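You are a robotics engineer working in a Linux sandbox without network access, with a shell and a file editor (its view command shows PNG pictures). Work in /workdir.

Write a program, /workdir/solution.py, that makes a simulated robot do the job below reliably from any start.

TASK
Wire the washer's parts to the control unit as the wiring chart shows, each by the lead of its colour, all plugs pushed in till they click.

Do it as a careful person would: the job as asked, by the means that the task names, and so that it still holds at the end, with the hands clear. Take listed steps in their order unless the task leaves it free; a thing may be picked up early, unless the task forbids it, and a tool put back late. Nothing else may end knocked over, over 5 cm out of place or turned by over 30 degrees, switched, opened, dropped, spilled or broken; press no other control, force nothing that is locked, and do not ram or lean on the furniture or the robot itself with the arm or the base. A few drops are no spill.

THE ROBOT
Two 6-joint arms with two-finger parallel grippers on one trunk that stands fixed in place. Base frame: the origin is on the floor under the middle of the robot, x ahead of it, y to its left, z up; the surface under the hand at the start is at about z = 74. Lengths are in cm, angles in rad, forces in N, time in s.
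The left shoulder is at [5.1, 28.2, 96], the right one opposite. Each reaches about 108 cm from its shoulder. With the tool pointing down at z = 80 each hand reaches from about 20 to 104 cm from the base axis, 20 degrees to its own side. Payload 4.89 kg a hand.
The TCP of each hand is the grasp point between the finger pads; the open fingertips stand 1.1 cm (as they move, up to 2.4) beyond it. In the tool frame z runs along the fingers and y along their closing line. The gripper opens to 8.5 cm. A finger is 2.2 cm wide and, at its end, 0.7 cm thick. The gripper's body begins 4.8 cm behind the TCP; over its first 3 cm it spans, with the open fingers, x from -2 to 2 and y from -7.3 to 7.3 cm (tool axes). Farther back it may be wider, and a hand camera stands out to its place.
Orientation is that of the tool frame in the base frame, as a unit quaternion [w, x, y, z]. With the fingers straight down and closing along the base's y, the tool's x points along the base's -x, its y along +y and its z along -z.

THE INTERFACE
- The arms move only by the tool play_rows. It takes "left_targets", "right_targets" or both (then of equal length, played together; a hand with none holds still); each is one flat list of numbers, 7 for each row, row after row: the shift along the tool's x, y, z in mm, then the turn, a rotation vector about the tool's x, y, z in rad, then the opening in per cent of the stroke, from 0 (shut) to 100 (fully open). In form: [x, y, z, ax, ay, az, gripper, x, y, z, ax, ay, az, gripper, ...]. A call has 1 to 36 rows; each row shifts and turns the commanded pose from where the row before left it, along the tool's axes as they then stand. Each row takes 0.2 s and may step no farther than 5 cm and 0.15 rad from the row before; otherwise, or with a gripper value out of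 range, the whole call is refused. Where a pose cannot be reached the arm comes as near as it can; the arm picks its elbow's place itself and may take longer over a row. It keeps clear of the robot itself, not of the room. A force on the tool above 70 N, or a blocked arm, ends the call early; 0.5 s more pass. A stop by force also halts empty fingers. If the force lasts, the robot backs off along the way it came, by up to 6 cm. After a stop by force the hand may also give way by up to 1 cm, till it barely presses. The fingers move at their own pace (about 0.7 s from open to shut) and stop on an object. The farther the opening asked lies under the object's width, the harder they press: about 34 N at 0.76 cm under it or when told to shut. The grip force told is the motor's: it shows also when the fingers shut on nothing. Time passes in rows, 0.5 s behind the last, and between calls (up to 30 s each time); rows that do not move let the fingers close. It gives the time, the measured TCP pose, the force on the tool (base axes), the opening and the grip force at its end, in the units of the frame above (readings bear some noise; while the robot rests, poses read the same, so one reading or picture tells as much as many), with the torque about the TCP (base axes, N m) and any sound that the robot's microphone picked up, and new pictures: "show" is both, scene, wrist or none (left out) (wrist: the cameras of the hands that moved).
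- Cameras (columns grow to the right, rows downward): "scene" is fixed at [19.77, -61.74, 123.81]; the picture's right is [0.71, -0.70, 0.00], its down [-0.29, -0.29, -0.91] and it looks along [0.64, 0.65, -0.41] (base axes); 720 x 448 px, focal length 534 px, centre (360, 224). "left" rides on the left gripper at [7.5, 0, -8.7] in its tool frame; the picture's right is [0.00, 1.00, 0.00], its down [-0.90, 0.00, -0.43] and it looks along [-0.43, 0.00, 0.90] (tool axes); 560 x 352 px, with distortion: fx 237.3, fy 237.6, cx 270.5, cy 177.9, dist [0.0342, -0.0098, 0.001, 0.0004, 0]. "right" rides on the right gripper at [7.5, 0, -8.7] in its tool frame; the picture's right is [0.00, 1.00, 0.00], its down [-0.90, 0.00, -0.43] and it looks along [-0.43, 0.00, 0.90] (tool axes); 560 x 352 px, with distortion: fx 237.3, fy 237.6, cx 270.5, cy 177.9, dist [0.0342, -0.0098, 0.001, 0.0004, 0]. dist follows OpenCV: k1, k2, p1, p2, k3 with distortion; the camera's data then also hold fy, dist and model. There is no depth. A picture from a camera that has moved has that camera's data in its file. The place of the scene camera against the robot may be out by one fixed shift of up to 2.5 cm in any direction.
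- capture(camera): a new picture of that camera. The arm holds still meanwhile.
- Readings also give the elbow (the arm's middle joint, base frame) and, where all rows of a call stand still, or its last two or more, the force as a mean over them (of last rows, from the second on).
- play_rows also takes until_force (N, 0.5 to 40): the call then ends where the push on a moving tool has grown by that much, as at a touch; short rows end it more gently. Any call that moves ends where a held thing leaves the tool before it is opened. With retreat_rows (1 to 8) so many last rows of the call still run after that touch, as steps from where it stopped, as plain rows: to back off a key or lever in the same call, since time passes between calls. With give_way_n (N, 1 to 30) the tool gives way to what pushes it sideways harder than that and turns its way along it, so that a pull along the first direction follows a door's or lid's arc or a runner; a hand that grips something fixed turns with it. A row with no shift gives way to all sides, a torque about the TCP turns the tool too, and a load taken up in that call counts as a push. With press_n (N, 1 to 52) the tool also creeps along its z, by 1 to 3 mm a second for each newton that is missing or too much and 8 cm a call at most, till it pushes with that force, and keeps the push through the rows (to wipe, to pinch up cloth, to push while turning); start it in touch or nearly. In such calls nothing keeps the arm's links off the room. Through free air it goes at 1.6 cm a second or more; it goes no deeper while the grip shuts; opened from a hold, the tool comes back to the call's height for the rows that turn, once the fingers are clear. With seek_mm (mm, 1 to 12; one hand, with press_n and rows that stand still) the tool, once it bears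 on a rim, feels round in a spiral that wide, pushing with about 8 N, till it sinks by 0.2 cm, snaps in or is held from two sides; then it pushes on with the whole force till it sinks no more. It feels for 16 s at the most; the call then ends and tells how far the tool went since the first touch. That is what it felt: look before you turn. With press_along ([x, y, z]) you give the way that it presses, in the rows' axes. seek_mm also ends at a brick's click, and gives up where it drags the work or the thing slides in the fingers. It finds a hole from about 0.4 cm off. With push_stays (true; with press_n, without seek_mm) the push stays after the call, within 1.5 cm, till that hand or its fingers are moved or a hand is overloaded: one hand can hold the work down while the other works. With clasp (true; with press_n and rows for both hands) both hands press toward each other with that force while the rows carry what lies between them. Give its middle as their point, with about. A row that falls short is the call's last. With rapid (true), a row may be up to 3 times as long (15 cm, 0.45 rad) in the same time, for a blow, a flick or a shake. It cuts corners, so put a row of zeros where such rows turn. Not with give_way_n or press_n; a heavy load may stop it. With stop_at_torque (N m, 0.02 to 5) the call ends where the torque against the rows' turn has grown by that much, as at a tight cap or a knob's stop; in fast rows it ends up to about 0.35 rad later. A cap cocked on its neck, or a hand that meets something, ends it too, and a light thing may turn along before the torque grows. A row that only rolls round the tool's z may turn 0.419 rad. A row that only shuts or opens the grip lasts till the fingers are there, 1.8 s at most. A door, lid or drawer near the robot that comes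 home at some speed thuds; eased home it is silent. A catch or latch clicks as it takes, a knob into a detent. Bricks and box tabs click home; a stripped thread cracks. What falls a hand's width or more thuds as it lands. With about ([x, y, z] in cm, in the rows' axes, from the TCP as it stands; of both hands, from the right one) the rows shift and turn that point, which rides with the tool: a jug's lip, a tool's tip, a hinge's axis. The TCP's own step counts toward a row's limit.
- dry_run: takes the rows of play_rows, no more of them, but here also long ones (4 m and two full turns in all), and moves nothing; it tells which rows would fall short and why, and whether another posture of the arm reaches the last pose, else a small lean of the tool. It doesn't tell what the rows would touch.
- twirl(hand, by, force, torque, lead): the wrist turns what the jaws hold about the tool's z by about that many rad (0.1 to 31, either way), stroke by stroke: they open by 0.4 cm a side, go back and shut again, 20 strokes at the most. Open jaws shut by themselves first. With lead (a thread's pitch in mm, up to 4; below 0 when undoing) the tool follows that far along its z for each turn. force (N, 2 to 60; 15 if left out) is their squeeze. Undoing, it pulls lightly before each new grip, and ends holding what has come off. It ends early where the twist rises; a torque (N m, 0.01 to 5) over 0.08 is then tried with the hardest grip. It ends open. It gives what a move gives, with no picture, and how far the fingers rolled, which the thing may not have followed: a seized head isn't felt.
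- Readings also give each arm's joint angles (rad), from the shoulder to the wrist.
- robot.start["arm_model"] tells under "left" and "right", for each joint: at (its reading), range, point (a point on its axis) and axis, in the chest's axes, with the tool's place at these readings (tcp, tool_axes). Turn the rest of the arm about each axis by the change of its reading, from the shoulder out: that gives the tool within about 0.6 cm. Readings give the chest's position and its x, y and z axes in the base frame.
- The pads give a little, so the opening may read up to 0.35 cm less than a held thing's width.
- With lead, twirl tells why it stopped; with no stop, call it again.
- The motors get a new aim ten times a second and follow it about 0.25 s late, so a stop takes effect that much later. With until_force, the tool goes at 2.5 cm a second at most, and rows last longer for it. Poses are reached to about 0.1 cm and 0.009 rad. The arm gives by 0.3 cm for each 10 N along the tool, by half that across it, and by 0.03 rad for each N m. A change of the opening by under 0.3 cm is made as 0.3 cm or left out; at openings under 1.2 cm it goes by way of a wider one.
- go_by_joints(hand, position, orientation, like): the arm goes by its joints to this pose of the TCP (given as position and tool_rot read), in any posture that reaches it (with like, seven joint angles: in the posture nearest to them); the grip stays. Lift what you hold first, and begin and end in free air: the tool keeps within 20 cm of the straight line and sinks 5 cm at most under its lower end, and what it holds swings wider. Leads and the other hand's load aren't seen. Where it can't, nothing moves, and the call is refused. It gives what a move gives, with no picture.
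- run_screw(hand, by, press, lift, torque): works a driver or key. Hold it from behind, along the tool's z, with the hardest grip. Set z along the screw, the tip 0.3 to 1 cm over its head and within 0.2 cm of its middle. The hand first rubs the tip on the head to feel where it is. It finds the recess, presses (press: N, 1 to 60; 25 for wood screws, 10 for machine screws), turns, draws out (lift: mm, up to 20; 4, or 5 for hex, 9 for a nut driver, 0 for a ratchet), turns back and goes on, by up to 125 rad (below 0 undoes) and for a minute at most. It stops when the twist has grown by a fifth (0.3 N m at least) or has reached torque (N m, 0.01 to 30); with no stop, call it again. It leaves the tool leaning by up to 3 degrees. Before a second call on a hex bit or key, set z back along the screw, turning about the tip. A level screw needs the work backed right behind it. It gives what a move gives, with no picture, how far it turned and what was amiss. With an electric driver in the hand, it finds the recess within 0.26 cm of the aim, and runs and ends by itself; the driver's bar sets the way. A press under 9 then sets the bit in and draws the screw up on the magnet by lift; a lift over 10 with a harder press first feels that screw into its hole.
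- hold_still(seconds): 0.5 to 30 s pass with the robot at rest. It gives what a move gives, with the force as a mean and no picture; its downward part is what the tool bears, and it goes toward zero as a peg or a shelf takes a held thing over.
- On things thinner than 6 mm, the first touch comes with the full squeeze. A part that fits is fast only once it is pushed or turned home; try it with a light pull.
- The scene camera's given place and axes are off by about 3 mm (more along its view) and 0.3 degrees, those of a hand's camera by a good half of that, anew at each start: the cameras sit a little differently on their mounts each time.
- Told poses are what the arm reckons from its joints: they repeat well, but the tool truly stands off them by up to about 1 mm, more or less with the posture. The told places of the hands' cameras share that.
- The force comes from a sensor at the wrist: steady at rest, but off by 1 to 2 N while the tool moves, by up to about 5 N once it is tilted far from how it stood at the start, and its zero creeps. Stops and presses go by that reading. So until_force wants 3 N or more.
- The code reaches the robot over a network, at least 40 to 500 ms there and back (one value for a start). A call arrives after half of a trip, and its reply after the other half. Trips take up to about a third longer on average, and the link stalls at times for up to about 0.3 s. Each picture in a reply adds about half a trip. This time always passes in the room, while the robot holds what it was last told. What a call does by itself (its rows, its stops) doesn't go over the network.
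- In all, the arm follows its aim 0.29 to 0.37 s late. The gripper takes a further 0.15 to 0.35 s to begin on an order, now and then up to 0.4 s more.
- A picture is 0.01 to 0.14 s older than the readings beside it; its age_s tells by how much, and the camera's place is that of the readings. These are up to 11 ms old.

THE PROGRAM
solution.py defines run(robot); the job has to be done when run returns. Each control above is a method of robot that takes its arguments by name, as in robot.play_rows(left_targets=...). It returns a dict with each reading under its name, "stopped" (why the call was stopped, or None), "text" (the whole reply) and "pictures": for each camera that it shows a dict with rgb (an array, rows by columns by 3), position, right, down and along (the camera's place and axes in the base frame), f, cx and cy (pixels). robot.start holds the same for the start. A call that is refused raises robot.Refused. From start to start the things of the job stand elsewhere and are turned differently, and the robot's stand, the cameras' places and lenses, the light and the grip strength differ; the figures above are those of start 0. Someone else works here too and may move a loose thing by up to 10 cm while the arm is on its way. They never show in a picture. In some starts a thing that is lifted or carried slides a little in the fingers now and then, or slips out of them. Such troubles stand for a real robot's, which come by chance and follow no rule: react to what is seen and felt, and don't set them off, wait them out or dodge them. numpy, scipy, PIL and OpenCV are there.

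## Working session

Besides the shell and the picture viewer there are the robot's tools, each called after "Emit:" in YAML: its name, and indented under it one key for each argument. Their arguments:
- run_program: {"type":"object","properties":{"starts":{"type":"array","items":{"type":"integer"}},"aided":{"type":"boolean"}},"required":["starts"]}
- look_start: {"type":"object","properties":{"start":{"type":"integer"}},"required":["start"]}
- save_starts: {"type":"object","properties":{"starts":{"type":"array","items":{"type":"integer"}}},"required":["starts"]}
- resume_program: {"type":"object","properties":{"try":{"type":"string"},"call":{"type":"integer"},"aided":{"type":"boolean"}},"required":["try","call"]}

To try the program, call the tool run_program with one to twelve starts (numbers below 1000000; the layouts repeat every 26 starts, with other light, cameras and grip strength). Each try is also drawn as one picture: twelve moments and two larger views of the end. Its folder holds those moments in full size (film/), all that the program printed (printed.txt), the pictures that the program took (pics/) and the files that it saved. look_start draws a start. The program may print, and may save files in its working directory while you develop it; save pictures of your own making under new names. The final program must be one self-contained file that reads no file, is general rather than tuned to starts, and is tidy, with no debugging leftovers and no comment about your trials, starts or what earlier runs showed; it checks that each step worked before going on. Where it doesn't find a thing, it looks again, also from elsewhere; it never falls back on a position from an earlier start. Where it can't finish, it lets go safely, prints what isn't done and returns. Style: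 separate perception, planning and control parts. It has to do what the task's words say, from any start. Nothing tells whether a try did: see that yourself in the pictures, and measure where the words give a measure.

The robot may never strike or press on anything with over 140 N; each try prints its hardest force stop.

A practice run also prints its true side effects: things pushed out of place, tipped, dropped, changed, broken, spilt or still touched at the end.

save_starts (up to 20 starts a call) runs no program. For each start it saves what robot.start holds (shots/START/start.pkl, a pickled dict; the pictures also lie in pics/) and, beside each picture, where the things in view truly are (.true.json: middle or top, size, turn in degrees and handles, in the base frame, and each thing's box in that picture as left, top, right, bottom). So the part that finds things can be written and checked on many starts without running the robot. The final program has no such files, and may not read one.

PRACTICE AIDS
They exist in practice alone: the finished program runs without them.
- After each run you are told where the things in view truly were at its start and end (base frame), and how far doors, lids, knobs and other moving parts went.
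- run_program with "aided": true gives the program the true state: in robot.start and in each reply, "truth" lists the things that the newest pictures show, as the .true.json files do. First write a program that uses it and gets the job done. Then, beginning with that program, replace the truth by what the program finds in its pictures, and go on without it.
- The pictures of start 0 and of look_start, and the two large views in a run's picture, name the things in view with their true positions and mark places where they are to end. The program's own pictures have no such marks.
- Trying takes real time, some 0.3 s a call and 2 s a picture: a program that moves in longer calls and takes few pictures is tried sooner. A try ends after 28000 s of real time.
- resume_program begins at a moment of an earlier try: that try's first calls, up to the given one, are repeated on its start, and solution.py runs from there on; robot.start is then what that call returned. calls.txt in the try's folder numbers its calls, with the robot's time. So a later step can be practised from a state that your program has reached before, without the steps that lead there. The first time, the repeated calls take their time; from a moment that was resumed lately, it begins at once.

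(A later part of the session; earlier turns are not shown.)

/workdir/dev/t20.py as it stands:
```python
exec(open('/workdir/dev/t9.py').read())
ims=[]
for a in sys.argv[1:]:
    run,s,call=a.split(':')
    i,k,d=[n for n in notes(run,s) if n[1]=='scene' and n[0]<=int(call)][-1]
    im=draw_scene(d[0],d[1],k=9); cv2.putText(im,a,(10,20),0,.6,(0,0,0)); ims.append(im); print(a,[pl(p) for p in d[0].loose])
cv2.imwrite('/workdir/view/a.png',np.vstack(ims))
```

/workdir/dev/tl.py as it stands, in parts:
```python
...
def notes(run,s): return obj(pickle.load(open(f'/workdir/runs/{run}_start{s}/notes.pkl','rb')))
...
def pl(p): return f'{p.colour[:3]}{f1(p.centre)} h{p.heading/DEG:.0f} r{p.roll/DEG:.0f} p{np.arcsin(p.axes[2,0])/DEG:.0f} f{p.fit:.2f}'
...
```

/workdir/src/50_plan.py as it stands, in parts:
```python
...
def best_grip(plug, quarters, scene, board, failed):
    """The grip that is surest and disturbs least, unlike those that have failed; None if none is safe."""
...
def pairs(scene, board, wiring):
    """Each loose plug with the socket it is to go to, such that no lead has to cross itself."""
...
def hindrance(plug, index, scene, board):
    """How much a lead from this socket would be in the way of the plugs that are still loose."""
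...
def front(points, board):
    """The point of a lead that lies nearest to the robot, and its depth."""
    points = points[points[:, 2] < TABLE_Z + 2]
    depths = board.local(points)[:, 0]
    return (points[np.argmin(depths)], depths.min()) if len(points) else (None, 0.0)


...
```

```bash
cd /workdir; cat src/40_leads.py
```

```text
# ---------------------------------------------------------------- perception: leads and plugs

VOXEL = 0.2
BEVEL = 0.1
EDGE_NOISE = 0.6
LOOSE = (1.5, 1.5, 1.5, 0.5, 0.25, 0.6)
CORNERS = np.array(list(itertools.product((-0.5, 0.5), repeat=3)))
BODY_BLOCK = CORNERS * BODY
NOSE_BLOCK = CORNERS * NOSE + [(BODY[0] + NOSE[0]) / 2, 0, 0]
BOOT_BLOCK = CORNERS * BOOT - [(BODY[0] + BOOT[0]) / 2, 0, 0]
# Points on the lower rear and the upper front edge of a held plug, where its outline begins and ends.
HELD_EDGES = np.array([[-1.47, y, -0.77] for y in (-0.78, -0.68, -0.58, 0.58, 0.68, 0.78)]
                      + [[1.44, y, 0.74] for y in np.linspace(-0.72, 0.72, 8)])


@dataclass
class Plug:
    colour: str
    centre: np.ndarray
    axes: np.ndarray
    fit: float = 0.0                 # share of its outline that the pictures bear out

    def place(self, points):
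        return self.centre + np.asarray(points, float) @ self.axes.T

    def local(self, points):
        return (points - self.centre) @ self.axes

    @property
    def tip(self):
        return self.place([BODY[0] / 2 + NOSE[0], 0, 0])

    @property
    def heading(self):
        return np.arctan2(self.axes[1, 0], self.axes[0, 0])

    @property
    def roll(self):
        return np.arctan2(self.axes[2, 1], self.axes[2, 2])

    @property
    def on_side(self):
        return bool(abs(self.roll) > 45 * DEG)

    def stepped(self, step):
        """The plug shifted and turned along its own axes."""
        return replace(self, centre=self.place(step[:3]), axes=self.axes @ rotation(step[3:]))

    def in_tool(self, tool):
        return Plug(self.colour, (self.centre - tool[0]) @ tool[1], tool[1].T @ self.axes, self.fit)

    def carried_by(self, tool):
        return Plug(self.colour, tool[0] + tool[1] @ self.centre, tool[1] @ self.axes, self.fit)

    def surface(self):
        """Points that fill the body, the nose and the boot."""
        def fill(block):
            steps = [np.linspace(low, high, int((high - low) / 0.3) + 2) for low, high in zip(block[0], block[-1])]
            return np.stack(np.meshgrid(*steps), -1).reshape(-1, 3)
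        return self.place(np.vstack([fill(block) for block in (BODY_BLOCK, NOSE_BLOCK, BOOT_BLOCK)]))


@dataclass
class Scene:
    """The loose plugs, the plugs in the sockets (by socket), and points along each colour's lead."""
    loose: list = field(default_factory=list)
    plugged: dict = field(default_factory=dict)
    leads: dict = field(default_factory=dict)

    @property
    def plugs(self):
        return self.loose + list(self.plugged.values())


def colour_votes(view):
    """Per pixel: which colours it shows (a bit each), and whether something might hide a lead there."""
    if "votes" not in view.cache:
        labels, near = colour_labels(view), np.ones((3, 3), np.uint8)
        bits = sum(cv2.dilate((labels == i).astype(np.uint8), near) << i for i in range(len(COLOURS)))
        view.cache["votes"] = bits, (bits > 0) | (cv2.dilate((labels == DARK).astype(np.uint8), near) > 0)
    return view.cache["votes"]


def colour_hull(views, colour, board):
    """The points before the board that show this colour in three views and bare table in none."""
    index = COLOUR_INDEX[colour]
    heights = TABLE_Z + np.arange(VOXEL, 9, VOXEL)
    cells = [np.zeros((0, 3))]
    for view in views:
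        pixels = np.argwhere(colour_labels(view) == index)[::2, ::-1]
        if len(pixels):
            rays = view.rays(pixels)
            rays = rays[rays[:, 2] < -0.2]
            points = view.position + rays[:, None] * ((heights - view.position[2]) / rays[:, 2:])[..., None]
            local = board.local(points)
            cells.append(np.round(points[(local[..., 0] < -0.1) & (local[..., 0] > -45) & (np.abs(local[..., 1]) < 75)] / VOXEL))
    keys = np.unique((np.vstack(cells).astype(np.int64) + 1024) @ [1 << 24, 1 << 12, 1])
    points = (np.stack([keys >> 24, keys >> 12 & 4095, keys & 4095], 1) - 1024) * VOXEL
    votes, hidden = np.zeros(len(points), int), np.zeros(len(points), int)
    for view in views:
        pixels = view.project(points)
        inside = view.inside(pixels)
        bits, covered, hand = (sample(image, pixels, order=0) for image in (*colour_votes(view), hand_mask(view)))
        shows = inside & (bits >> index & 1 > 0)
        misses = inside & ~hand & ~shows
        keep = ~misses | covered
        points, votes, hidden = points[keep], (votes + shows)[keep], (hidden + misses)[keep]
    return points[(votes >= 3) & (hidden < votes - 1)]


def outline(view, plug, block, count):
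    """Samples of the outline of the body or the nose: points in the plug's frame, outward normals in the picture."""
    corners = block - 2 * BEVEL * CORNERS
    pixels = view.project(plug.place(corners))
    order = cv2.convexHull(pixels.astype(np.float32), returnPoints=False)[:, 0]
    points, normals = [np.zeros((0, 3))], [np.zeros((0, 2))]
    for a, b in zip(order, np.roll(order, -1)):
        way = pixels[b] - pixels[a]
        if np.linalg.norm(way) > 3:
            normal = unit(way)[::-1] * [1, -1]
            points.append(np.linspace(corners[a], corners[b], count + 2)[1:-1])
            normals.append(np.tile(normal * np.sign(normal @ (pixels[a] - pixels.mean(0))), (count, 1)))
    return np.vstack(points), np.vstack(normals)


def overlaps(view, plug, block, pixels):
    """Which pixels lie on this block of the plug, or right beside it."""
    hull = cv2.convexHull(view.project(plug.place(block)).astype(np.float32))
    return np.array([cv2.pointPolygonTest(hull, tuple(pixel), True) > -1.0 for pixel in pixels.tolist()], bool)


def colour_edges(view, colour, pixels, normals, reach):
    """How far along each normal the colour ends (pixels); nan where it doesn't end within reach."""
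    step, side = 0.5, 5
    offsets = np.arange(-reach - side * step, reach + (side + 1) * step, step)
    lines = pixels[:, None] + offsets[:, None] * normals[:, None]
    shows = sample(colour_labels(view), lines, order=0) == COLOUR_INDEX[colour]
    ends = shows[:, side:-side - 1] & ~shows[:, side + 1:-side] & shows[:, side - 3:-side - 4] & ~shows[:, 2 * side:-1]
    nearest = np.argmin(np.where(ends, np.abs(offsets[side:-side - 1]), np.inf), axis=1)
    window = lines[np.arange(len(pixels))[:, None], nearest[:, None] + np.arange(2 * side + 1)]
    profile = np.stack([sample(balanced(view)[..., k], window) for k in range(3)], -1)
    change = profile[:, 0] - profile[:, -1]
    share = np.einsum("nsk,nk->ns", profile - profile[:, -1:], change) / ((change ** 2).sum(1)[:, None] + 1e-6)
    found = offsets[nearest] + (np.clip(share, 0, 1).sum(1) - 0.5) * step
    return np.where(ends.any(1) & view.inside(pixels, reach), found, np.nan)


def white_edges(view, pixels, normals, reach):
    """How far along each normal the white of a nose ends (pixels); nan where it doesn't end within reach."""
    offsets = np.arange(-reach - 1, reach + 1.1, 0.25)
    lines = pixels[:, None] + offsets[:, None] * normals[:, None]
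    white = np.min([sample(balanced(view)[..., k], lines) for k in range(3)], axis=0)
    drop = white[:, :-8] - white[:, 8:]
    best = np.argmax(drop, axis=1)
    found = (drop.max(1, initial=0) > 0.12) & (best > 0) & (best < drop.shape[1] - 1)
    return np.where(found, offsets[4:-4][best], np.nan)


def edge_equations(view, plug, reach, nose):
    """For each outline sample: its miss (pixels), and how steps of the plug and of the picture change that."""
    scale = view.focal[0] / ((plug.centre - view.position) @ view.axes[2])
    reach = max(2.0, reach * scale)
    cover = NOSE_BLOCK if plug.local(view.position)[0] > 0 else BOOT_BLOCK
    parts = []
    for block, count, hider in [(BODY_BLOCK, 6, cover), (NOSE_BLOCK, 4, BODY_BLOCK)][:1 + nose]:
        points, normals = outline(view, plug, block, count)
        edge = view.project(plug.place(points)) + BEVEL * scale * normals
        free = ~overlaps(view, plug, hider, edge)
        points, normals, edge = points[free], normals[free], edge[free]
        misses = (colour_edges(view, plug.colour, edge, normals, reach) if block is BODY_BLOCK
                  else white_edges(view, edge, normals, reach))
        parts.append((points, normals, misses))
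    points, normals, misses = map(np.concatenate, zip(*parts))
    steps = [view.project(plug.stepped(1e-3 * e).place(points)) - view.project(plug.place(points)) for e in np.eye(6)]
    return misses, np.einsum("snk,nk->ns", steps, normals) / 1e-3, np.c_[normals, np.full(len(normals), 0.5)]


def fit_plug(views, plug, reaches, slack=LOOSE, prior=None, drift=0.8, nose=True):
    """Move the plug's body till its outline lies on the colour's edges in all views.

    reaches: how far edges are sought in each round (cm); slack: how far it may well be from the
    prior pose, in shift and turn along its own axes; drift: how far each picture may be out (pixels).
    """
    prior = prior or plug
    views = [view for view in views if view.inside(view.project(plug.centre), 4)]
    if not views:
        return replace(plug, fit=0.0)
    tie = (EDGE_NOISE / np.r_[slack, np.full(3 * len(views), drift)]) ** 2
    for reach in reaches:
        misses, slopes, normals = zip(*(edge_equations(view, plug, reach, nose) for view in views))
        misses, slopes = np.concatenate(misses), np.hstack([np.vstack(slopes), block_diag(*normals)])
        count, found = len(misses), ~np.isnan(misses)
        if found.sum() < 8:
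            return replace(plug, fit=0.0)
        misses, slopes = misses[found], slopes[found]
        back = np.r_[plug.local(prior.centre), turn_between(plug.axes, prior.axes), np.zeros(3 * len(views))]
        step = np.zeros(len(tie))
        for _ in range(8):
            weight = 1 / (1 + ((misses - slopes @ step) / (3 * reach)) ** 2)
            step = np.linalg.solve(slopes.T * weight @ slopes + np.diag(tie), slopes.T * weight @ misses + tie * back)
        plug = plug.stepped(step[:6])
        plug.fit = np.exp(-((misses - slopes @ step) / 0.6) ** 2 / 2).sum() / count
    return plug


def nose_first(views, plug):
    """The plug turned so that x leads to its white nose, and z points upward rather than down."""
    ends = plug.place([[sign * x, y, 0] for sign in (1, -1) for x in (1.85, 2.1, 2.35) for y in (-0.1, 0.1)])
    lead = 0.0
    for view in views:
        pixels = view.project(ends)
        if view.inside(pixels).all():
            white = sample(balanced(view), pixels, order=0).min(-1).reshape(2, -1).mean(1)
            lead += white[0] - white[1]
    axes = plug.axes * ([1, 1, 1] if lead >= 0 else [-1, -1, 1])
    return replace(plug, axes=axes * ([1, 1, 1] if axes[2, 2] >= 0 else [1, -1, -1]))


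def clear_views(views, point):
    """The views that show the point and what is close round it, the nearest first."""
    def shows(view):
        pixels = view.project(point + 1.5 * CORNERS)
        return view.inside(pixels, 6).all() and sample(hand_mask(view), pixels, order=0).mean() < 0.3
    return sorted(filter(shows, views), key=lambda view: np.linalg.norm(view.position - point))


def plug_at(views, colour, points):
    """The plug that best explains a thick clump of a colour's points."""
    middle = points.mean(0)
    along = np.linalg.svd(points[:, :2] - middle[:2])[2][0]
    middle[2] = max(middle[2] - 0.2, TABLE_Z + BODY[2] / 2)
    views = clear_views(views, middle)[:6]
    if len(views) < 2:
        return None
    best = Plug(colour, middle, np.eye(3))
    for turn in (0, 45, -45, 90):
        if best.fit < 0.6:
            guess = Plug(colour, middle, heading_frame(np.arctan2(along[1], along[0]) + turn * DEG))
            best = max(best, fit_plug(views, guess, (0.8, 0.6, 0.35, 0.2), nose=False), key=lambda plug: plug.fit)
    best = nose_first(views, best)

    def likelihood(plug):
        sunk = TABLE_Z - plug.place(BODY_BLOCK)[:, 2].min()
        return plug.fit - 0.5 * max(sunk - 0.15, 0) - 0.03 * abs(plug.axes[2, 1])

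    rolled = [fit_plug(views, best.stepped([0, 0, 0, roll * DEG, 0, 0]), (0.4, 0.3, 0.2)) for roll in (0, 90, 45, -45)]
    return nose_first(views, max(rolled, key=likelihood))


def plug_in_socket(views, colour, points, board, index):
    """The plug of this colour that sits in the socket, however deep, or None."""
    seated = Plug(colour, board.sockets[index] - BODY[0] / 2 * board.axes[:, 0], board.axes)
    if (np.abs(seated.local(points) + [0.3, 0, 0]) < BODY / 2).all(1).sum() * VOXEL ** 3 < 0.4 * BODY.prod():
        return None
    plug = fit_plug(clear_views(views, seated.centre)[:6], seated.stepped([-0.3, 0, 0, 0, 0, 0]), (0.7, 0.4, 0.2),
                    slack=(1.0, 0.1, 0.1, 0.03, 0.08, 0.08), nose=False)
    return plug if plug.fit > 0.35 and np.abs(seated.local(plug.centre)[1:]).max() < 0.5 else None


def loose_plugs(views, colour, points, known):
    """The plugs of a colour besides the known ones, sought where its points are thickest."""
    plugs, tried = list(known), [plug.centre for plug in known]
    while len(plugs) < 2 and len(tried) < 5:
        for middle in tried:
            points = points[np.linalg.norm(points - middle, axis=1) > 2.4]
        seeds = points[::5]
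        crowd = cKDTree(points).query_ball_point(seeds, 1.0, return_length=True) if len(seeds) else np.zeros(1)
        if crowd.max() * VOXEL ** 3 < 1.6:
            break
        middle = seeds[np.argmax(crowd)]
        plug = plug_at(views, colour, seeds[(crowd > 0.6 * crowd.max()) & (np.linalg.norm(seeds - middle, axis=1) < 2.6)])
        if plug and plug.fit > 0.4 and all(np.linalg.norm(plug.centre - other.centre) > 1.5 for other in plugs):
            plugs.append(plug)
            middle = plug.centre
        tried.append(middle)
    return plugs[len(known):]


def lead_core(points, plugs):
    """The middle line of a lead: the points outside its plugs, each drawn in to its neighbours' mean."""
    for plug in plugs:
        beside = plug.local(points + np.outer(np.clip(plug.centre[2] - points[:, 2], -3.0, 1.5), UP))
        points = points[(np.abs(beside[:, 0] - 0.3) > 2.3) | (np.linalg.norm(beside[:, 1:], axis=1) > 1.7)]
    if len(points) == 0:
        return points
    tree = cKDTree(points)
    seeds = points[np.unique(np.round(points / 0.4), axis=0, return_index=True)[1]]
    for _ in range(3):
        near = tree.query_ball_point(seeds, 0.7)
        seeds = np.array([points[i].mean(0) for i in near if len(i) > 4]).reshape(-1, 3)
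    seeds[:, 2] = np.maximum(seeds[:, 2], TABLE_Z + LEAD_RADIUS)
    return seeds


def find_scene(views, board, wiring):
    scene = Scene()
    for colour, sockets in wiring.items():
        points = colour_hull(views, colour, board)
        plugged = {index: plug for index in sockets if (plug := plug_in_socket(views, colour, points, board, index))}
        loose = loose_plugs(views, colour, points, list(plugged.values()))
        scene.plugged.update(plugged)
        scene.loose += loose
        scene.leads[colour] = lead_core(points, loose + list(plugged.values()))
    return scene


def lead_on_table(view, colour):
    """Points of a lead that lies on the table, from one view."""
    pixels = np.argwhere(colour_labels(view) == COLOUR_INDEX[colour])[:, ::-1]
    if len(pixels) == 0:
        return np.zeros((0, 3))
    points = view.on_plane(pixels, (TABLE_Z + LEAD_RADIUS) * UP, UP)
    return lead_core(points[(view.rays(pixels)[:, 2] < -0.3)], [])


def plug_below(view, views, plug):
    """The plug refitted with a new, close view of it; None if it no longer lies where it did."""
    seen = fit_plug([view], plug, (0.5, 0.3, 0.15), slack=(0.4, 0.4, 0.08, 0.08, 0.05, 0.2))
    if seen.fit < 0.4 or np.linalg.norm(seen.centre - plug.centre) > 0.7:
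        return None
    if np.linalg.norm(seen.centre - plug.centre) > 0.3:
        return seen
    return fit_plug([view] + clear_views(views, plug.centre)[:4], seen, (0.25, 0.2))


def squared(held):
    """A plug in tool axes as it lies once the pads are flat on its sides."""
    nose, across = unit(held.axes[:, 0] * [1, 0, 1]), np.array([0.0, 1.0, 0.0])
    return replace(held, centre=held.centre * [1, 0, 1], axes=np.column_stack([nose, across, np.cross(nose, across)]))


def slipped(held, slide, lift, pitch, roll):
    """A plug in tool axes once it has moved between the pads, and rolled over the fingertips' edges."""
    plug = held.stepped([slide, 0, lift, 0, pitch, 0])
    pivot, turn = plug.place([0, 0, 0.45]), rotation([-roll, 0, 0])
    return replace(plug, centre=pivot + turn @ (plug.centre - pivot), axes=turn @ plug.axes)


def plug_in_hand(view, held, slide=0.0, doubt=0.15):
    """The held plug (tool axes) as the hand's camera shows it, given about how far it has slid forward."""
    def pixels(step):
        return view.project(slipped(held, *step[:4]).carried_by(view.tool).place(HELD_EDGES))

    def misfit(step, rows, slack):
        misses = np.nan_to_num(pixels(step)[:, 1] + step[4] * ways - rows) / 0.4
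        return np.r_[np.arcsinh(misses), (step - [slide, 0, 0, 0, 0]) / [doubt, 0.4, slack, 0.2, 0.6]]

    step, ways = np.array([slide, 0, 0, 0, 0]), np.sign(HELD_EDGES[:, 0])
    for reach in (18, 6, 3):
        rows = pixels(step)[:, 1] + ways * colour_edges(view, held.colour, pixels(step), np.outer(ways, [0, 1]), reach)
        step = least_squares(misfit, step, args=(rows, 0.3)).x
        if abs(step[2]) < 7 * DEG:
            step = least_squares(misfit, step, args=(rows, 0.02)).x
    return slipped(held, *step[:4])
```

```bash
cd /workdir; cat dev/t27.py; cat dev/load.py; cat dev/mkstate.py; cat dev/exp_wire.py; cat dev/wrap.py; cat dev/tl.py
```

```text
exec(open('/workdir/dev/t9.py').read())
from collections import Counter
for run,s,calls in (('012',16,(14,42,69,97,247,312)),('012',17,(119,264,310,346))):
    for i,k,d in notes(run,s):
        if k=='scene' and i in calls:
            sc,B,W=d[:3]; h=next_haul(sc,B,W); st=next_step(sc,B,W,[],Counter())
            print(s,i,{c:round(front(P,B)[1]) for c,P in sc.leads.items()},h and (f1(h[0].tip),f1(h[0].axes[:,0]),f1(h[1])),st and (pl(st.grip.plug),st.socket,st.direct,round(st.cost,2)))
            if st and st.grip.spin:
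                ax,spot=free_spot(st.grip,st.grip.plug,sc,B); after=st.grip.plug.in_tool(st.grip.pose()).carried_by((np.zeros(3),ax)); print('   ',f1(spot),pl(after))
import glob,pickle,sys,json,time
sys.path.insert(0,'/workdir/dev')
from montage import montage
exec(''.join(open(f).read() for f in sorted(glob.glob('/workdir/src/*.py'))))
np.set_printoptions(precision=2,suppress=True,linewidth=200)
def survey(s,run='005',cal=True):
    L=pickle.load(open(f'/workdir/runs/{run}_start{s}/log.pkl','rb'))
    V={}
    for i,l in enumerate(L):
        for h in HANDS:
            if h in l['pictures']: V[i,h]=View(l['pictures'][h],tool_pose(l,h),l[h+'_opening'])
    M={}
    if cal:
        for h in HANDS:
            M[h]=(mount_error([V[i,h] for i in range(6)]),table_tint([V[i,h] for i in range(1,5)]))
            for k in V:
                if k[1]==h: V[k].calibrate(*M[h])
    return V,M
def true_plugs(s):
    P={}
    for c in ['scene','left','right']:
        for t in json.load(open(f'/workdir/shots/{s%26}/pics/000_{c}.true.json'))['things']:
            if 'plug' in t['name']: P[(t['name'].split()[0],tuple(t['centre']))]=t
    return P
BGR={'red':(0,0,255),'yellow':(0,220,255),'green':(0,200,0),'blue':(255,80,0),'purple':(200,0,160)}
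def draw_scene(sc,board,k=12):
    im=np.full((k*46,k*124,3),235,np.uint8)
    def top(p): return int((62-p[1])*k),int((88-p[0])*k)
    def side(p): return int((62-p[1])*k),int(k*45-(p[2]-74)*k)
    cv2.line(im,(0,k*45),(k*124,k*45),(0,0,0)); cv2.line(im,top([86,62]),top([86,-62]),(0,0,0)); cv2.line(im,top([60,62]),top([60,-62]),(150,150,150))
    for s in board.sockets: cv2.circle(im,top(s),4,(0,0,0),-1)
    for c,P in sc.leads.items():
        for p in P: cv2.circle(im,top(p),2,BGR[c],-1); cv2.circle(im,side(p),1,BGR[c],-1)
    for p in sc.plugs:
        C=p.place(CORNERS*BODY)
        for f in (top,side):
            for i in range(8):
                for j in (1,2,4):
                    if not i&j: cv2.line(im,f(C[i]),f(C[i|j]),BGR[p.colour],1)
            cv2.line(im,f(p.centre),f(p.tip),(0,0,0),2)
    return im
def load(run,s):
    """log of a wrapped run: list of replies with decoded pictures on demand"""
    return pickle.load(open(f'/workdir/runs/{run}_start{s}/log.pkl','rb'))
def getview(L,i,h,M=None):
    l=L[i]; p=dict(l['pictures'][h]); p['rgb']=cv2.imdecode(p['rgb'],1)
    v=View(p,tool_pose(l,h),l[h+'_opening'])
    return v.calibrate(*M[h]) if M else v
def survey2(s,run='007'):
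    L=load(run,s)
    V={(i,h):getview(L,i,h) for i,l in enumerate(L) for h in HANDS if h in l['pictures']}
    M={h:(mount_error([V[i,h] for i in range(5)]),table_tint([V[i,h] for i in range(1,5)])) for h in HANDS}
    for k in V: V[k].calibrate(*M[k[1]])
    return V,M
def bgr(v): return np.ascontiguousarray(v.rgb[...,::-1])
def truth_plug(t):
    ax=heading_frame((t['yaw']+90)*DEG); c=np.array(t['centre'],float)-0.5*ax[:,0]
    return Plug(t['name'].split()[0],c,ax)
def crop(v,plugs,centre=None,r=26,k=5,marks=True,reach=0.3):
    c=np.round(v.project(plugs[0].centre if centre is None else centre)).astype(int); o=c-r
    im=cv2.getRectSubPix(bgr(v),(2*r+1,2*r+1),tuple(map(float,c)))
    im=cv2.resize(im,None,fx=k,fy=k,interpolation=cv2.INTER_CUBIC)
    im=np.clip(im*(150/v.tint.mean()),0,255).astype(np.uint8)
    f=lambda p:tuple(np.round((p-o+.5)*k).astype(int))
    for p,col in zip(plugs,[(255,255,0),(0,255,255),(255,0,255)]):
        for mid,size in ((0,BODY),(2.0,NOSE)):
            H=cv2.convexHull(v.project(p.place(CORNERS*size+[mid,0,0])).astype(np.float32))[:,0]
            for a,b in zip(H,np.roll(H,-1,0)): cv2.line(im,f(a),f(b),col,1,cv2.LINE_AA)
    return im
import sys,pickle,base64,zlib
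run,s,call=sys.argv[1],sys.argv[2],int(sys.argv[3])
N=pickle.load(open(f'/workdir/runs/{run}_start{s}/notes.pkl','rb'))
S={k:d for i,k,d in N if i<=call}
open('/workdir/dev/state.py','w').write('''
import base64, zlib, pickle
def _obj(o):
    if isinstance(o,dict) and '_' in o: return globals()[o['_']](**{k:_obj(v) for k,v in o.items() if k!='_'})
    if isinstance(o,(list,tuple)): return type(o)(_obj(x) for x in o)
    if isinstance(o,dict): return {k:_obj(v) for k,v in o.items()}
    return o
STATE=_obj(pickle.loads(zlib.decompress(base64.b64decode(%r))))
def resumed(robot):
    w=Wirer(robot); w.scene,w.board,w.wiring,w.arms.calibration,_,home=STATE['scene']; w.home=set(home)
    w.arms.grip={h:(0.0 if robot.start[h+'_gripper_force']>10 else robot.start[h+'_opening']) for h in HANDS}
    return w
def f1(v,n=2): return '('+' '.join('%%.*f'%%(n,x) for x in v)+')'
'''%base64.b64encode(zlib.compress(pickle.dumps(S))).decode())

def run(robot):
    w=resumed(robot); print(w.wire())


# ---- dev logging
import pickle as _pk
_run = run
_LOG = []
class _Proxy:
    def __init__(s, r):
        s._r = r; s.start = r.start; s.Refused = r.Refused; s.n = 0; s._keep('start', {}, r.start)
    def _keep(s, name, kw, r):
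        d = {k: v for k, v in r.items() if k != 'pictures'}
        d['pictures'] = {c: {**p, 'rgb': cv2.imencode('.png', p['rgb'])[1]} for c, p in (r.get('pictures') or {}).items()}
        d['call'] = (s.n, name, kw); _LOG.append(d)
    def __getattr__(s, name):
        f = getattr(s._r, name)
        def g(**kw):
            r = f(**kw); s.n += 1; s._keep(name, kw, r); return r
        return g
_NOTES = []
def note(kind, *data):
    _NOTES.append((len(_LOG) - 1, kind, data))
def run(robot):
    import traceback
    try:
        _run(_Proxy(robot))
    except Exception:
        traceback.print_exc()
    _pk.dump(_LOG, open('log.pkl', 'wb'))
    try:
        def plain(o):
            if hasattr(o, '__dataclass_fields__'): return {'_': type(o).__name__, **{k: plain(getattr(o, k)) for k in o.__dataclass_fields__}}
            if isinstance(o, (list, tuple)): return type(o)(plain(x) for x in o)
            if isinstance(o, dict): return {k: plain(v) for k, v in o.items()}
            return o
        _pk.dump(plain(_NOTES), open('notes.pkl', 'wb'))
    except Exception:
        traceback.print_exc()
exec(open('/workdir/dev/load.py').read())
def obj(o):
    if isinstance(o,dict) and '_' in o: return globals()[o['_']](**{k:obj(v) for k,v in o.items() if k!='_'})
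    if isinstance(o,(list,tuple)): return type(o)(obj(x) for x in o)
    if isinstance(o,dict): return {k:obj(v) for k,v in o.items()}
    return o
def notes(run,s): return obj(pickle.load(open(f'/workdir/runs/{run}_start{s}/notes.pkl','rb')))
def f1(v,n=1): return '('+' '.join(f'%.{n}f'%x for x in v)+')'
def pl(p): return f'{p.colour[:3]}{f1(p.centre)} h{p.heading/DEG:.0f} r{p.roll/DEG:.0f} p{np.arcsin(p.axes[2,0])/DEG:.0f} f{p.fit:.2f}'
def desc(g):
    l=g.plug.local(g.tip); z=g.axes[:,2]@heading_frame(g.plug.heading)
    return 'q%d c%.2f %s o%.1f e%.0f z%s'%(g.quarter,g.cost,f1(l,1),g.opening,g.entry@g.plug.axes[:,0],f1(np.arcsin(z[:2])/DEG,0))+(' spin%d'%g.spin if g.spin else '')
def timeline(run,s,full=False):
    N=notes(run,s); out=[]; line=''
    for i,k,d in N:
        if k=='scene':
            if line: out.append(line)
            sc=d[0]; line=f'#{i} {len(sc.loose)}+{len(sc.plugged)}/{len(d[5])}'+('*' if d[4]>14 else '')
            if full: line+='\n    '+'\n    '.join(pl(p) for p in sc.plugs)+'\n'
        elif k=='step': st=d[0]; line+=f' {d[1][0].upper()} {pl(st.grip.plug)} ->{st.socket if st.direct else "shift"} {desc(st.grip)}'
        elif k=='below': pass
        elif k=='hand':
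            h,se,sp,rows=d
            line+=' |hand '+('NOROWS ' if rows is None else '')+f'{f1(h.local(se.centre)[::2],2)} {f1(turn_between(h.axes,se.axes)[:2]/DEG,0)}'+' s'+('None' if sp is None else f1(sp[1:],2))
        elif k=='touch': h,se,t=d; line+=f' |t{f1(h.local(se.centre)[::2],2)} {turn_between(h.axes,se.axes)[1]/DEG:.0f}'+('' if t else ' NOTOUCH')+' |'
        elif k=='aim': pass
        elif k=='pin': line+=f' pin[{pl(d[0])} at {d[1] is not None and f1(d[0].local(d[1]))}]'
        elif k=='flat': line+=f' flat[{d[0] and pl(d[0])}]'
        elif k=='regrip': line+=' '+desc(d[0])
        elif k=='haul': line+=f' HAUL {d[2]} {d[0].plug.colour} {f1(d[0].tip)} -> {f1(d[1])}'
        elif k=='try': line+=f' {f1(d[1],2)}{f1(np.array(d[0])/DEG,0)}'
        elif k=='spot': line+=f' spot{f1(d[0][:2])} z{f1(d[1][:,2],2)}'
        elif k=='press': line=line.split(' |P')[0]+f' |P{d[0]} {d[1]} {"click" if d[2] else "NO"}'
        else: line+=f' !!{k} {d}'
    out.append(line)
    return out
if __name__=='__main__' and '__nm' not in globals():
    for s in sys.argv[2:]:
        if s=='full': continue
        print('==',s); print('\n'.join(timeline(sys.argv[1],s,'full' in sys.argv)))
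```

```bash
cd /workdir; ls runs; ls runs/012_start16; nproc; python3 dev/tl.py 012 16 17 | cut -c1-220
```

```text
003_start0
004_start0
005_start0
005_start1
005_start10
005_start11
005_start2
005_start3
005_start4
005_start5
005_start6
005_start7
005_start8
005_start9
006_start4
007_start12
007_start13
007_start14
007_start15
007_start16
007_start17
007_start18
007_start19
008_start0
008_start12
008_start18
009_start1
009_start10
009_start11
009_start13
009_start2
009_start3
009_start4
009_start5
009_start6
009_start7
009_start8
009_start9
010_start6
011_start2
012_start10
012_start12
012_start14
012_start15
012_start16
012_start17
012_start18
012_start19
012_start20
012_start21
012_start22
012_start23
013_start19
014_start19
calls.txt
film
film.png
log.pkl
notes.pkl
pics
printed.txt
solution.py
2
== 16
#14 10+0/0 R blu(74.1 -21.8 74.7) h-100 r0 p1 f0.86 ->6 q0 c0.03 (-0.4 -0.0 -0.1) o2.9 e0 z(16 -0) |hand (0.06 -0.00) (1 0) s(-0.05 -0.01) |t(0.01 0.03) 0 | (0.53 0.04 0.04)(1 0 -1) |P21.9 0.51 click
#42 9+1/1 L gre(72.5 28.5 74.8) h69 r-0 p-0 f0.91 ->4 q0 c0.00 (-0.3 0.0 -0.3) o2.9 e0 z(15 -0) |hand (0.02 0.05) (-1 0) s(-0.05 0.07) |t(-0.11 0.16) 0 | (0.76 -0.05 0.09)(-0 0 -0) |P11.8 0.25 click
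#69 8+2/2 R red(68.9 -18.4 74.8) h-69 r0 p-0 f0.83 ->3 q0 c0.12 (-0.4 0.0 0.1) o2.9 e0 z(8 -0) |hand (0.06 -0.01) (-0 0) s(-0.02 -0.03) |t(-0.00 0.06) 0 | (0.50 0.01 0.05)(-1 0 -1) |P14.8 0.52 click
#97 7+3/3 R yel(84.2 -28.5 74.7) h-87 r-1 p0 f0.85 ->shift q1 c0.06 (0.5 -0.4 0.1) o4.9 e0 z(0 20) spot(78.3 -28.5) z(0.36 0.00 -0.93)
#115 7+3/3 R yel(78.3 -28.5 74.8) h-92 r1 p-0 f0.87 ->7 q0 c0.01 (-0.3 -0.0 -0.3) o2.9 e0 z(15 -0) |hand (0.05 0.29) (1 0) s(-0.02 0.01) |t(0.05 0.29) 0 | (0.64 0.01 0.05)(0 1 1) |P8.9 0.3 click
#142 6+4/4 R pur(75.2 -42.0 74.8) h-99 r-1 p1 f0.93 ->9 q0 c0.01 (-0.4 0.0 -0.3) o2.9 e0 z(16 -0) |hand (0.06 -0.01) (0 0) s(-0.02 0.06) |t(-0.06 0.10) 1 | (0.64 -0.00 0.08)(-0 -0 -1) |P8.9 0.35 click
#169 5+5/5 R gre(68.2 -28.7 74.7) h-68 r-1 p1 f0.90 ->8 q0 c0.04 (-0.4 0.0 -0.1) o2.9 e0 z(16 -0) |hand (0.07 0.01) (1 0) s(0.01 0.02) |t(-0.05 0.12) 1 | (0.46 -0.01 0.11)(-0 -0 -0) |P16.1 0.55 click
#197 4+6/6 L pur(83.9 12.1 74.8) h67 r1 p-1 f0.88 ->shift q3 c0.32 (-0.0 0.5 0.4) o3.9 e0 z(0 -20) spot(78.4 11.2) z(0.30 -0.18 -0.94)
#215 4+6/6 L pur(78.1 11.3 75.1) h62 r-16 p2 f0.82 ->5 q0 c0.05 (-0.4 -0.0 -0.1) o2.9 e0 z(10 -15) |hand (-0.02 0.13) (-1 -0) s(-0.07 0.10) |t(-0.07 0.19) -0 | (0.54 0.02 -0.02)(-0 0 -0) |P12.4 0.42 click
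#247 2+7/7* L yel(81.5 26.1 74.8) h82 r-0 p-1 f0.88 ->2 q0 c0.33 (-0.4 0.0 0.1) o3.2 e0 z(7 -14) |hand (-0.01 0.12) (11 -0) s(-0.04 0.08) |t(-0.13 0.26) 0 | (0.53 0.04 0.03)(1 0 0) |P15.0 0.49 click
#280 1+8/8* L blu(74.2 34.5 74.8) h79 r-0 p0 f0.91 ->1 q0 c0.00 (-0.4 0.0 -0.3) o2.9 e0 z(15 -0) |hand (0.01 0.10) (-1 -0) s(-0.02 0.09) |t(-0.08 0.17) 0 | (0.59 -0.00 0.06)(-0 1 -0) |P8.5 0.39 click
#312 0+9/9*
== 17
#14 10+0/0 L gre(67.9 13.4 74.7) h102 r-1 p1 f0.84 ->4 q0 c0.04 (-0.4 0.0 -0.1) o2.9 e0 z(16 0) |hand (0.07 0.11) (-1 0) s(-0.05 -0.07) |t(-0.04 0.20) 0 | (0.88 0.00 0.09)(-1 0 -0) |P0.3 0.0 click
#38 9+1/1 R red(69.5 -20.7 74.8) h-100 r-0 p0 f0.88 ->3 q0 c0.13 (-0.3 -0.0 0.1) o2.9 e0 z(8 -0) |hand (0.02 0.06) (0 0) s(0.03 0.06) |t(-0.13 0.22) 0 | (0.86 0.00 0.06)(0 0 0) |P0.3 0.0 click
#62 8+2/2 R blu(81.9 -16.4 74.8) h-77 r-0 p-0 f0.92 ->6 q0 c0.36 (-0.4 -0.0 0.1) o3.2 e0 z(8 14) |hand (0.00 0.12) (-15 -0) s(0.01 0.05) |t(-0.12 0.25) 0 | (0.48 -0.08 0.03)(-0 -0 -1) |P13.4 0.5 click
#90 7+3/3 L pur(72.9 23.6 74.7) h91 r1 p0 f0.86 ->5 q0 c0.04 (-0.4 -0.0 -0.1) o2.9 e0 z(15 0) |hand (0.07 0.04) (-1 0) s(-0.04 -0.06) |t(-0.04 0.14) 1 | (0.46 -0.00 0.11)(-0 1 -0) |P24.9 0.53 click
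#119 6+4/4 R yel(73.8 -28.6 74.9) h-105 r-0 p-2 f0.88 ->7 q0 c0.00 (-0.3 0.0 -0.3) o2.9 e0 z(13 0) |hand (-0.00 0.07) (1 -0) s(-0.03 -0.00) |t(-0.05 0.11) 0 | (0.52 0.07 0.05)(2 0 1) |P14.1 0.41 click
#146 5+5/5 L yel(80.6 25.8 74.7) h92 r-1 p0 f0.75 ->2 q0 c0.50 (0.1 0.0 0.3) o2.6 e0 z(8 -7) |hand (0.04 -0.03) (6 0) s(-0.03 0.01) |t(-0.11 0.15) 0 | (0.56 0.00 0.09)(0 -0 0) |P8.3 0.37 click
#173 4+6/6 L blu(83.1 32.6 74.7) h79 r-0 p0 f0.93 ->shift q3 c0.06 (0.5 0.4 0.1) o4.9 e0 z(-0 -20) spot(75.8 29.6) z(0.33 -0.09 -0.94)
#191 4+6/6 L blu(75.6 31.9 74.8) h99 r1 p0 f0.93 ->1 q0 c0.01 (-0.4 -0.0 -0.3) o2.9 e0 z(15 0) |hand (0.03 -0.01) (-1 0) s(0.01 -0.00) |t(-0.09 0.09) 0 | (0.52 -0.01 0.07)(-0 1 0) |P14.2 0.47 click
#219 3+7/7 L red(78.0 37.5 74.9) h81 r-89 p2 f0.91 ->shift q3 c0.12 (0.5 -0.0 0.4) o4.9 e0 z(-0 -32) spin1 spot(72.3 42.3) z(-0.72 -0.19 -0.67)
#237 3+7/7 L red(73.2 40.1 74.7) h86 r-1 p-0 f0.90 ->0 q0 c0.03 (-0.3 0.0 -0.1) o2.9 e0 z(15 -0) |hand (0.06 0.02) (-1 0) s(0.05 0.05) |t(-0.02 0.08) 0 | (0.77 -0.06 0.08)(-0 0 -0) |P14.8 0.23 click
#264 2+8/8 R gre(82.1 -44.0 74.9) h-63 r90 p-0 f0.89 ->shift q1 c0.12 (0.5 0.0 0.4) o4.9 e0 z(-0 32) spin-1 spot(66.9 -47.0) z(-0.74 0.00 -0.67)
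#282 2+8/8 R pur(70.9 -43.1 74.9) h-39 r0 p-0 f0.91 ->9 q0 c0.00 (-0.3 -0.0 -0.3) o2.9 e0 z(15 0) |hand (0.04 0.09) (1 0) s(-0.01 0.02) |t(0.07 0.07) 0 | (0.46 0.04 -0.00)(0 1 -1) |P20.0 0.54 click
#310 1+9/9 R gre(63.3 -47.0 75.0) h-105 r-90 p-0 f0.82 ->shift q1 c0.20 (0.5 0.1 0.4) o4.9 e0 z(-0 -44) spin1 spot(70.9 -48.0) z(0.57 0.00 -0.82)
#328 1+9/9 R gre(71.6 -48.1 75.0) h-86 r-89 p-0 f0.87 ->shift q1 c0.43 (0.5 -0.0 -0.4) o4.9 e0 z(0 32) spin-1 spot(69.9 -48.1) z(-0.72 -0.19 -0.67)
#346 1+9/9 R gre(69.0 -48.2 75.0) h-90 r-90 p-0 f0.88 ->shift q1 c0.50 (0.5 0.1 0.4) o4.9 e0 z(-0 -44) spin1 spot(70.9 -48.2) z(0.57 0.00 -0.82)
#364 1+9/9 R gre(71.7 -48.2 75.0) h-86 r-89 p-0 f0.86 ->shift q1 c0.99 (0.4 0.1 0.4) o5.1 e0 z(8 -43) spin1 spot(71.9 -48.2) z(0.57 0.00 -0.82)
#382 1+9/9 R gre(72.0 -48.7 75.0) h-89 r-89 p-0 f0.88 ->shift q1 c0.89 (0.5 -0.2 -0.1) o4.9 e0 z(0 32) spin-1 spot(69.9 -48.7) z(-0.72 -0.19 -0.67)
#400 1+9/9 R gre(69.1 -48.6 75.0) h-91 r-90 p-0 f0.86 ->shift q0 c1.00 (-0.3 0.3 -0.0) o2.9 e0 z(15 0) spot(70.9 -48.6) z(0.00 -0.26 -0.97)
#418 1+9/9 R gre(70.9 -48.6 75.0) h-89 r-89 p-0 f0.88 ->shift q2 c1.01 (-0.3 0.3 -0.0) o2.9 e0 z(-15 -0) spot(70.9 -48.6) z(0.00 0.26 -0.97) !!setback ('stopped in row 3 (right hand): the held thing left the tool; the co
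#435 1+9/9 R gre(71.2 -48.8 75.0) h-91 r-89 p-1 f0.87 ->shift q0 c1.05 (-0.3 0.3 -0.0) o2.9 e0 z(14 -0) spot(71.4 -48.8) z(0.00 -0.26 -0.97)
#453 1+9/9 R gre(71.5 -48.8 75.0) h-90 r-89 p-0 f0.88 ->shift q0 c1.23 (-0.3 0.3 -0.0) o2.9 e3 z(15 -0) spot(71.4 -48.8) z(0.00 -0.26 -0.97)
#472 1+9/9 R gre(71.3 -48.8 75.0) h-90 r-90 p-1 f0.87 ->shift q0 c1.23 (-0.3 0.3 -0.0) o2.9 e-3 z(14 0) spot(71.4 -48.8) z(0.00 -0.26 -0.97)
#491 1+9/9 R gre(71.5 -48.7 75.0) h-90 r-89 p-0 f0.87 ->shift q2 c1.24 (-0.3 0.3 -0.0) o2.9 e3 z(-15 -0) spot(71.4 -48.7) z(0.00 0.26 -0.97)
#510 1+9/9
```

```bash
cd /workdir; cat dev/t9.py | head -20; time python3 dev/t27.py
```

```text
__nm=1
exec(open('/workdir/dev/tl.py').read())
def hand_cases(run,s):
    N=notes(run,s); L=load(run,s); out=[]
    for i,k,d in N:
        if k=='scene': M=d[3]; B=d[1]
        if k=='step': hand=d[1]; st=d[0]
        if k=='hand': out.append(dict(i=i,v=getview(L,i,hand,M),g=d[0],l=L[i],st=st,B=B,tries=[],aims=[],hand=hand,touch=None,press=[],s=s))
        if k=='touch': out[-1]['touch']=d[1]
        if k=='try': out[-1]['tries'].append(d)
        if k=='aim': out[-1]['aims'].append(d)
        if k=='press' and out: out[-1]['press'].append(d)
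    return out
def truth_of(l,p):
    T=[t for t in l.get('truth',[]) if t['name']==p.colour+' plug']
    return min(T,key=lambda t:np.linalg.norm(np.array(t['centre'])-p.centre)) if T else None
16 14 {'yellow': -5, 'red': -24, 'green': -20, 'purple': -10, 'blue': -12} None ('blu(74.1 -21.8 74.7) h-100 r0 p1 f0.86', 6, True, np.float64(0.03))
16 42 {'yellow': -5, 'red': -24, 'green': -20, 'purple': -10, 'blue': -17} None ('gre(72.5 28.5 74.8) h69 r-0 p-0 f0.91', 4, True, np.float64(0.0))
16 69 {'yellow': -23, 'red': -24, 'green': -23, 'purple': -10, 'blue': -17} None ('red(68.9 -18.4 74.8) h-69 r0 p-0 f0.83', 3, True, np.float64(0.11))
16 97 {'yellow': -5, 'red': -26, 'green': -26, 'purple': -10, 'blue': -17} None ('yel(84.2 -28.5 74.7) h-87 r-1 p0 f0.85', 7, False, np.float64(0.86))
16 247 {'yellow': -16, 'red': -25, 'green': -22, 'purple': -18, 'blue': -18} ('(63.0 -2.7 75.0)', '(-1.0 0.2 0.0)', '(77.9 25.9 74.0)') ('yel(81.5 26.1 74.8) h82 r-0 p-1 f0.88', 2, True, np.float64(0.33))
16 312 {'yellow': -20, 'red': -25, 'green': -22, 'purple': -18, 'blue': -22} ('(64.7 -3.0 75.5)', '(-1.0 0.1 0.0)', '(77.9 24.2 74.0)') None
17 119 {'yellow': -11, 'red': -13, 'green': -16, 'purple': -26, 'blue': -12} None ('yel(73.8 -28.6 74.9) h-105 r-0 p-2 f0.88', 7, True, np.float64(0.25))
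17 264 {'yellow': -19, 'red': -18, 'green': -16, 'purple': -25, 'blue': -19} None ('gre(82.1 -44.0 74.9) h-63 r90 p-0 f0.89', 8, False, np.float64(0.92))
    (65.9 -42.0 74.8) gre(-1.6 0.5 -1.9) h-90 r10 p-0 f0.89
17 310 {'yellow': -20, 'red': -18, 'green': -22, 'purple': -19, 'blue': -19} None ('gre(63.3 -47.0 75.0) h-105 r-90 p-0 f0.82', 8, False, np.float64(0.8))
    (67.9 -42.0 74.8) gre(-1.6 0.5 -1.9) h-90 r-170 p-0 f0.82
17 346 {'yellow': -20, 'red': -17, 'green': -17, 'purple': -18, 'blue': -19} None ('gre(69.0 -48.2 75.0) h-90 r-90 p-0 f0.88', 8, False, np.float64(0.92))
    (65.9 -42.2 74.8) gre(-1.7 0.1 -1.9) h-75 r-170 p-0 f0.88
real	0m4.629s
user	0m4.371s
sys	0m0.459s
```

```bash
cd /workdir; cat > dev/t28.py <<'E'
exec(open('/workdir/dev/t9.py').read())
from collections import Counter
run,s=sys.argv[1],int(sys.argv[2]); calls=[int(x) for x in sys.argv[3:]]
for i,k,d in notes(run,s):
    if k=='scene' and i in calls:
        sc,B,W=d[:3]; print('#',i)
        for plug,index in pairs(sc,B,W):
            g=best_grip(plug,[0],sc,B,[]) if not plug.on_side else None
            print('  ',pl(plug),index,'front',round(front(sc.leads[plug.colour],B)[1]),'hind',round(hindrance(plug,index,sc,B),2),g and round(g.cost,2))
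E
python3 dev/t28.py 012 16 69 97 115 142 169 197 215; python3 dev/t20.py 012:16:69 012:16:97 012:16:215 012:16:247
```

```text
# 69
   yel(81.5 26.6 74.7) h91 r-0 p-1 f0.88 2 front -23 hind 2.0 0.38
   yel(84.2 -28.5 74.7) h-88 r-1 p0 f0.87 7 front -23 hind 0.42 None
   red(63.1 35.5 74.8) h89 r1 p-1 f0.92 0 front -24 hind 2.6 0.01
   red(68.9 -18.4 74.8) h-69 r0 p-0 f0.83 3 front -24 hind 0.38 0.12
   gre(68.2 -28.4 74.7) h-87 r0 p1 f0.89 8 front -23 hind 2.0 0.03
   pur(83.7 12.4 74.8) h83 r-2 p-0 f0.86 5 front -10 hind 0.0 None
   pur(75.2 -42.2 74.8) h-99 r-0 p1 f0.91 9 front -10 hind 2.0 0.03
   blu(74.1 35.1 74.8) h102 r1 p1 f0.91 1 front -17 hind 2.79 0.02
# 97
   yel(81.5 26.6 74.8) h91 r-1 p-1 f0.88 2 front -5 hind 2.0 0.37
   yel(84.2 -28.5 74.7) h-87 r-1 p0 f0.85 7 front -5 hind 0.0 None
   red(63.1 36.8 74.8) h60 r0 p2 f0.93 0 front -26 hind 2.6 0.0
   gre(68.1 -28.6 74.7) h-68 r-1 p2 f0.91 8 front -26 hind 2.0 0.03
   pur(75.2 -42.2 74.8) h-99 r-1 p1 f0.93 9 front -10 hind 2.0 0.04
   pur(83.7 12.4 74.8) h83 r-1 p-1 f0.85 5 front -10 hind 0.0 None
   blu(74.1 35.1 74.8) h102 r1 p0 f0.93 1 front -17 hind 2.79 0.02
# 115
   yel(81.5 26.2 74.7) h91 r-1 p-1 f0.94 2 front -7 hind 2.0 0.37
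   yel(78.3 -28.5 74.8) h-92 r1 p-0 f0.87 7 front -7 hind 0.0 0.01
   red(63.1 36.8 74.8) h60 r0 p2 f0.95 0 front -26 hind 2.6 0.0
   gre(68.2 -28.6 74.7) h-68 r-0 p1 f0.92 8 front -26 hind 2.0 0.03
   pur(75.2 -42.2 74.8) h-99 r-1 p1 f0.91 9 front -10 hind 2.0 0.04
   pur(83.8 12.3 74.9) h80 r-1 p-1 f0.86 5 front -10 hind 0.0 None
   blu(74.1 35.1 74.8) h102 r1 p0 f0.92 1 front -17 hind 3.1 0.02
# 142
   yel(81.5 26.2 74.7) h90 r-2 p-1 f0.90 2 front -12 hind 2.0 0.36
   red(63.1 36.8 74.8) h60 r-0 p2 f0.94 0 front -26 hind 2.6 0.0
   gre(68.2 -28.6 74.7) h-68 r-0 p1 f0.91 8 front -26 hind 0.0 0.03
   pur(75.2 -42.0 74.8) h-99 r-1 p1 f0.93 9 front -10 hind 0.0 0.01
   pur(83.9 12.4 74.8) h75 r-0 p-1 f0.87 5 front -10 hind 0.0 None
   blu(74.1 35.1 74.8) h102 r1 p1 f0.92 1 front -17 hind 3.16 0.01
# 169
   yel(81.5 26.3 74.7) h91 r-1 p-0 f0.93 2 front -13 hind 2.0 0.37
   red(63.1 36.8 74.8) h60 r-0 p2 f0.93 0 front -26 hind 2.6 0.0
   gre(68.2 -28.7 74.7) h-68 r-1 p1 f0.90 8 front -26 hind 0.0 0.04
   pur(83.9 12.1 74.8) h67 r2 p-1 f0.86 5 front -13 hind 0.0 None
   blu(74.1 35.1 74.7) h102 r1 p0 f0.92 1 front -17 hind 2.88 0.02
# 197
   yel(81.5 26.3 74.7) h91 r-1 p-0 f0.94 2 front -13 hind 2.0 0.37
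   red(63.1 36.8 74.8) h60 r-0 p2 f0.94 0 front -26 hind 2.6 0.0
   pur(83.9 12.1 74.8) h67 r1 p-1 f0.88 5 front -13 hind 0.0 None
   blu(74.1 35.1 74.8) h102 r1 p0 f0.92 1 front -17 hind 2.88 0.02
# 215
   yel(81.5 26.1 74.7) h83 r-0 p-1 f0.86 2 front -15 hind 0.6 0.38
   red(63.1 36.8 74.8) h60 r-1 p2 f0.93 0 front -26 hind 2.6 0.01
   pur(78.1 11.3 75.1) h62 r-16 p2 f0.82 5 front -15 hind 0.0 0.05
   blu(74.1 35.1 74.8) h102 r1 p1 f0.92 1 front -17 hind 1.86 0.02
012:16:69 ['yel(81.5 26.6 74.7) h91 r-0 p-1 f0.88', 'yel(84.2 -28.5 74.7) h-88 r-1 p0 f0.87', 'red(63.1 35.5 74.8) h89 r1 p-1 f0.92', 'red(68.9 -18.4 74.8) h-69 r0 p-0 f0.83', 'gre(68.2 -28.4 74.7) h-87 r0 p1 f0.89', 'pur(83.7 12.4 74.8) h83 r-2 p-0 f0.86', 'pur(75.2 -42.2 74.8) h-99 r-0 p1 f0.91', 'blu(74.1 35.1 74.8) h102 r1 p1 f0.91']
012:16:97 ['yel(81.5 26.6 74.8) h91 r-1 p-1 f0.88', 'yel(84.2 -28.5 74.7) h-87 r-1 p0 f0.85', 'red(63.1 36.8 74.8) h60 r0 p2 f0.93', 'gre(68.1 -28.6 74.7) h-68 r-1 p2 f0.91', 'pur(75.2 -42.2 74.8) h-99 r-1 p1 f0.93', 'pur(83.7 12.4 74.8) h83 r-1 p-1 f0.85', 'blu(74.1 35.1 74.8) h102 r1 p0 f0.93']
012:16:215 ['yel(81.5 26.1 74.7) h83 r-0 p-1 f0.86', 'red(63.1 36.8 74.8) h60 r-1 p2 f0.93', 'pur(78.1 11.3 75.1) h62 r-16 p2 f0.82', 'blu(74.1 35.1 74.8) h102 r1 p1 f0.92']
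012:16:247 ['yel(81.5 26.1 74.8) h82 r-0 p-1 f0.88', 'blu(74.2 34.8 74.8) h84 r0 p0 f0.93']
```

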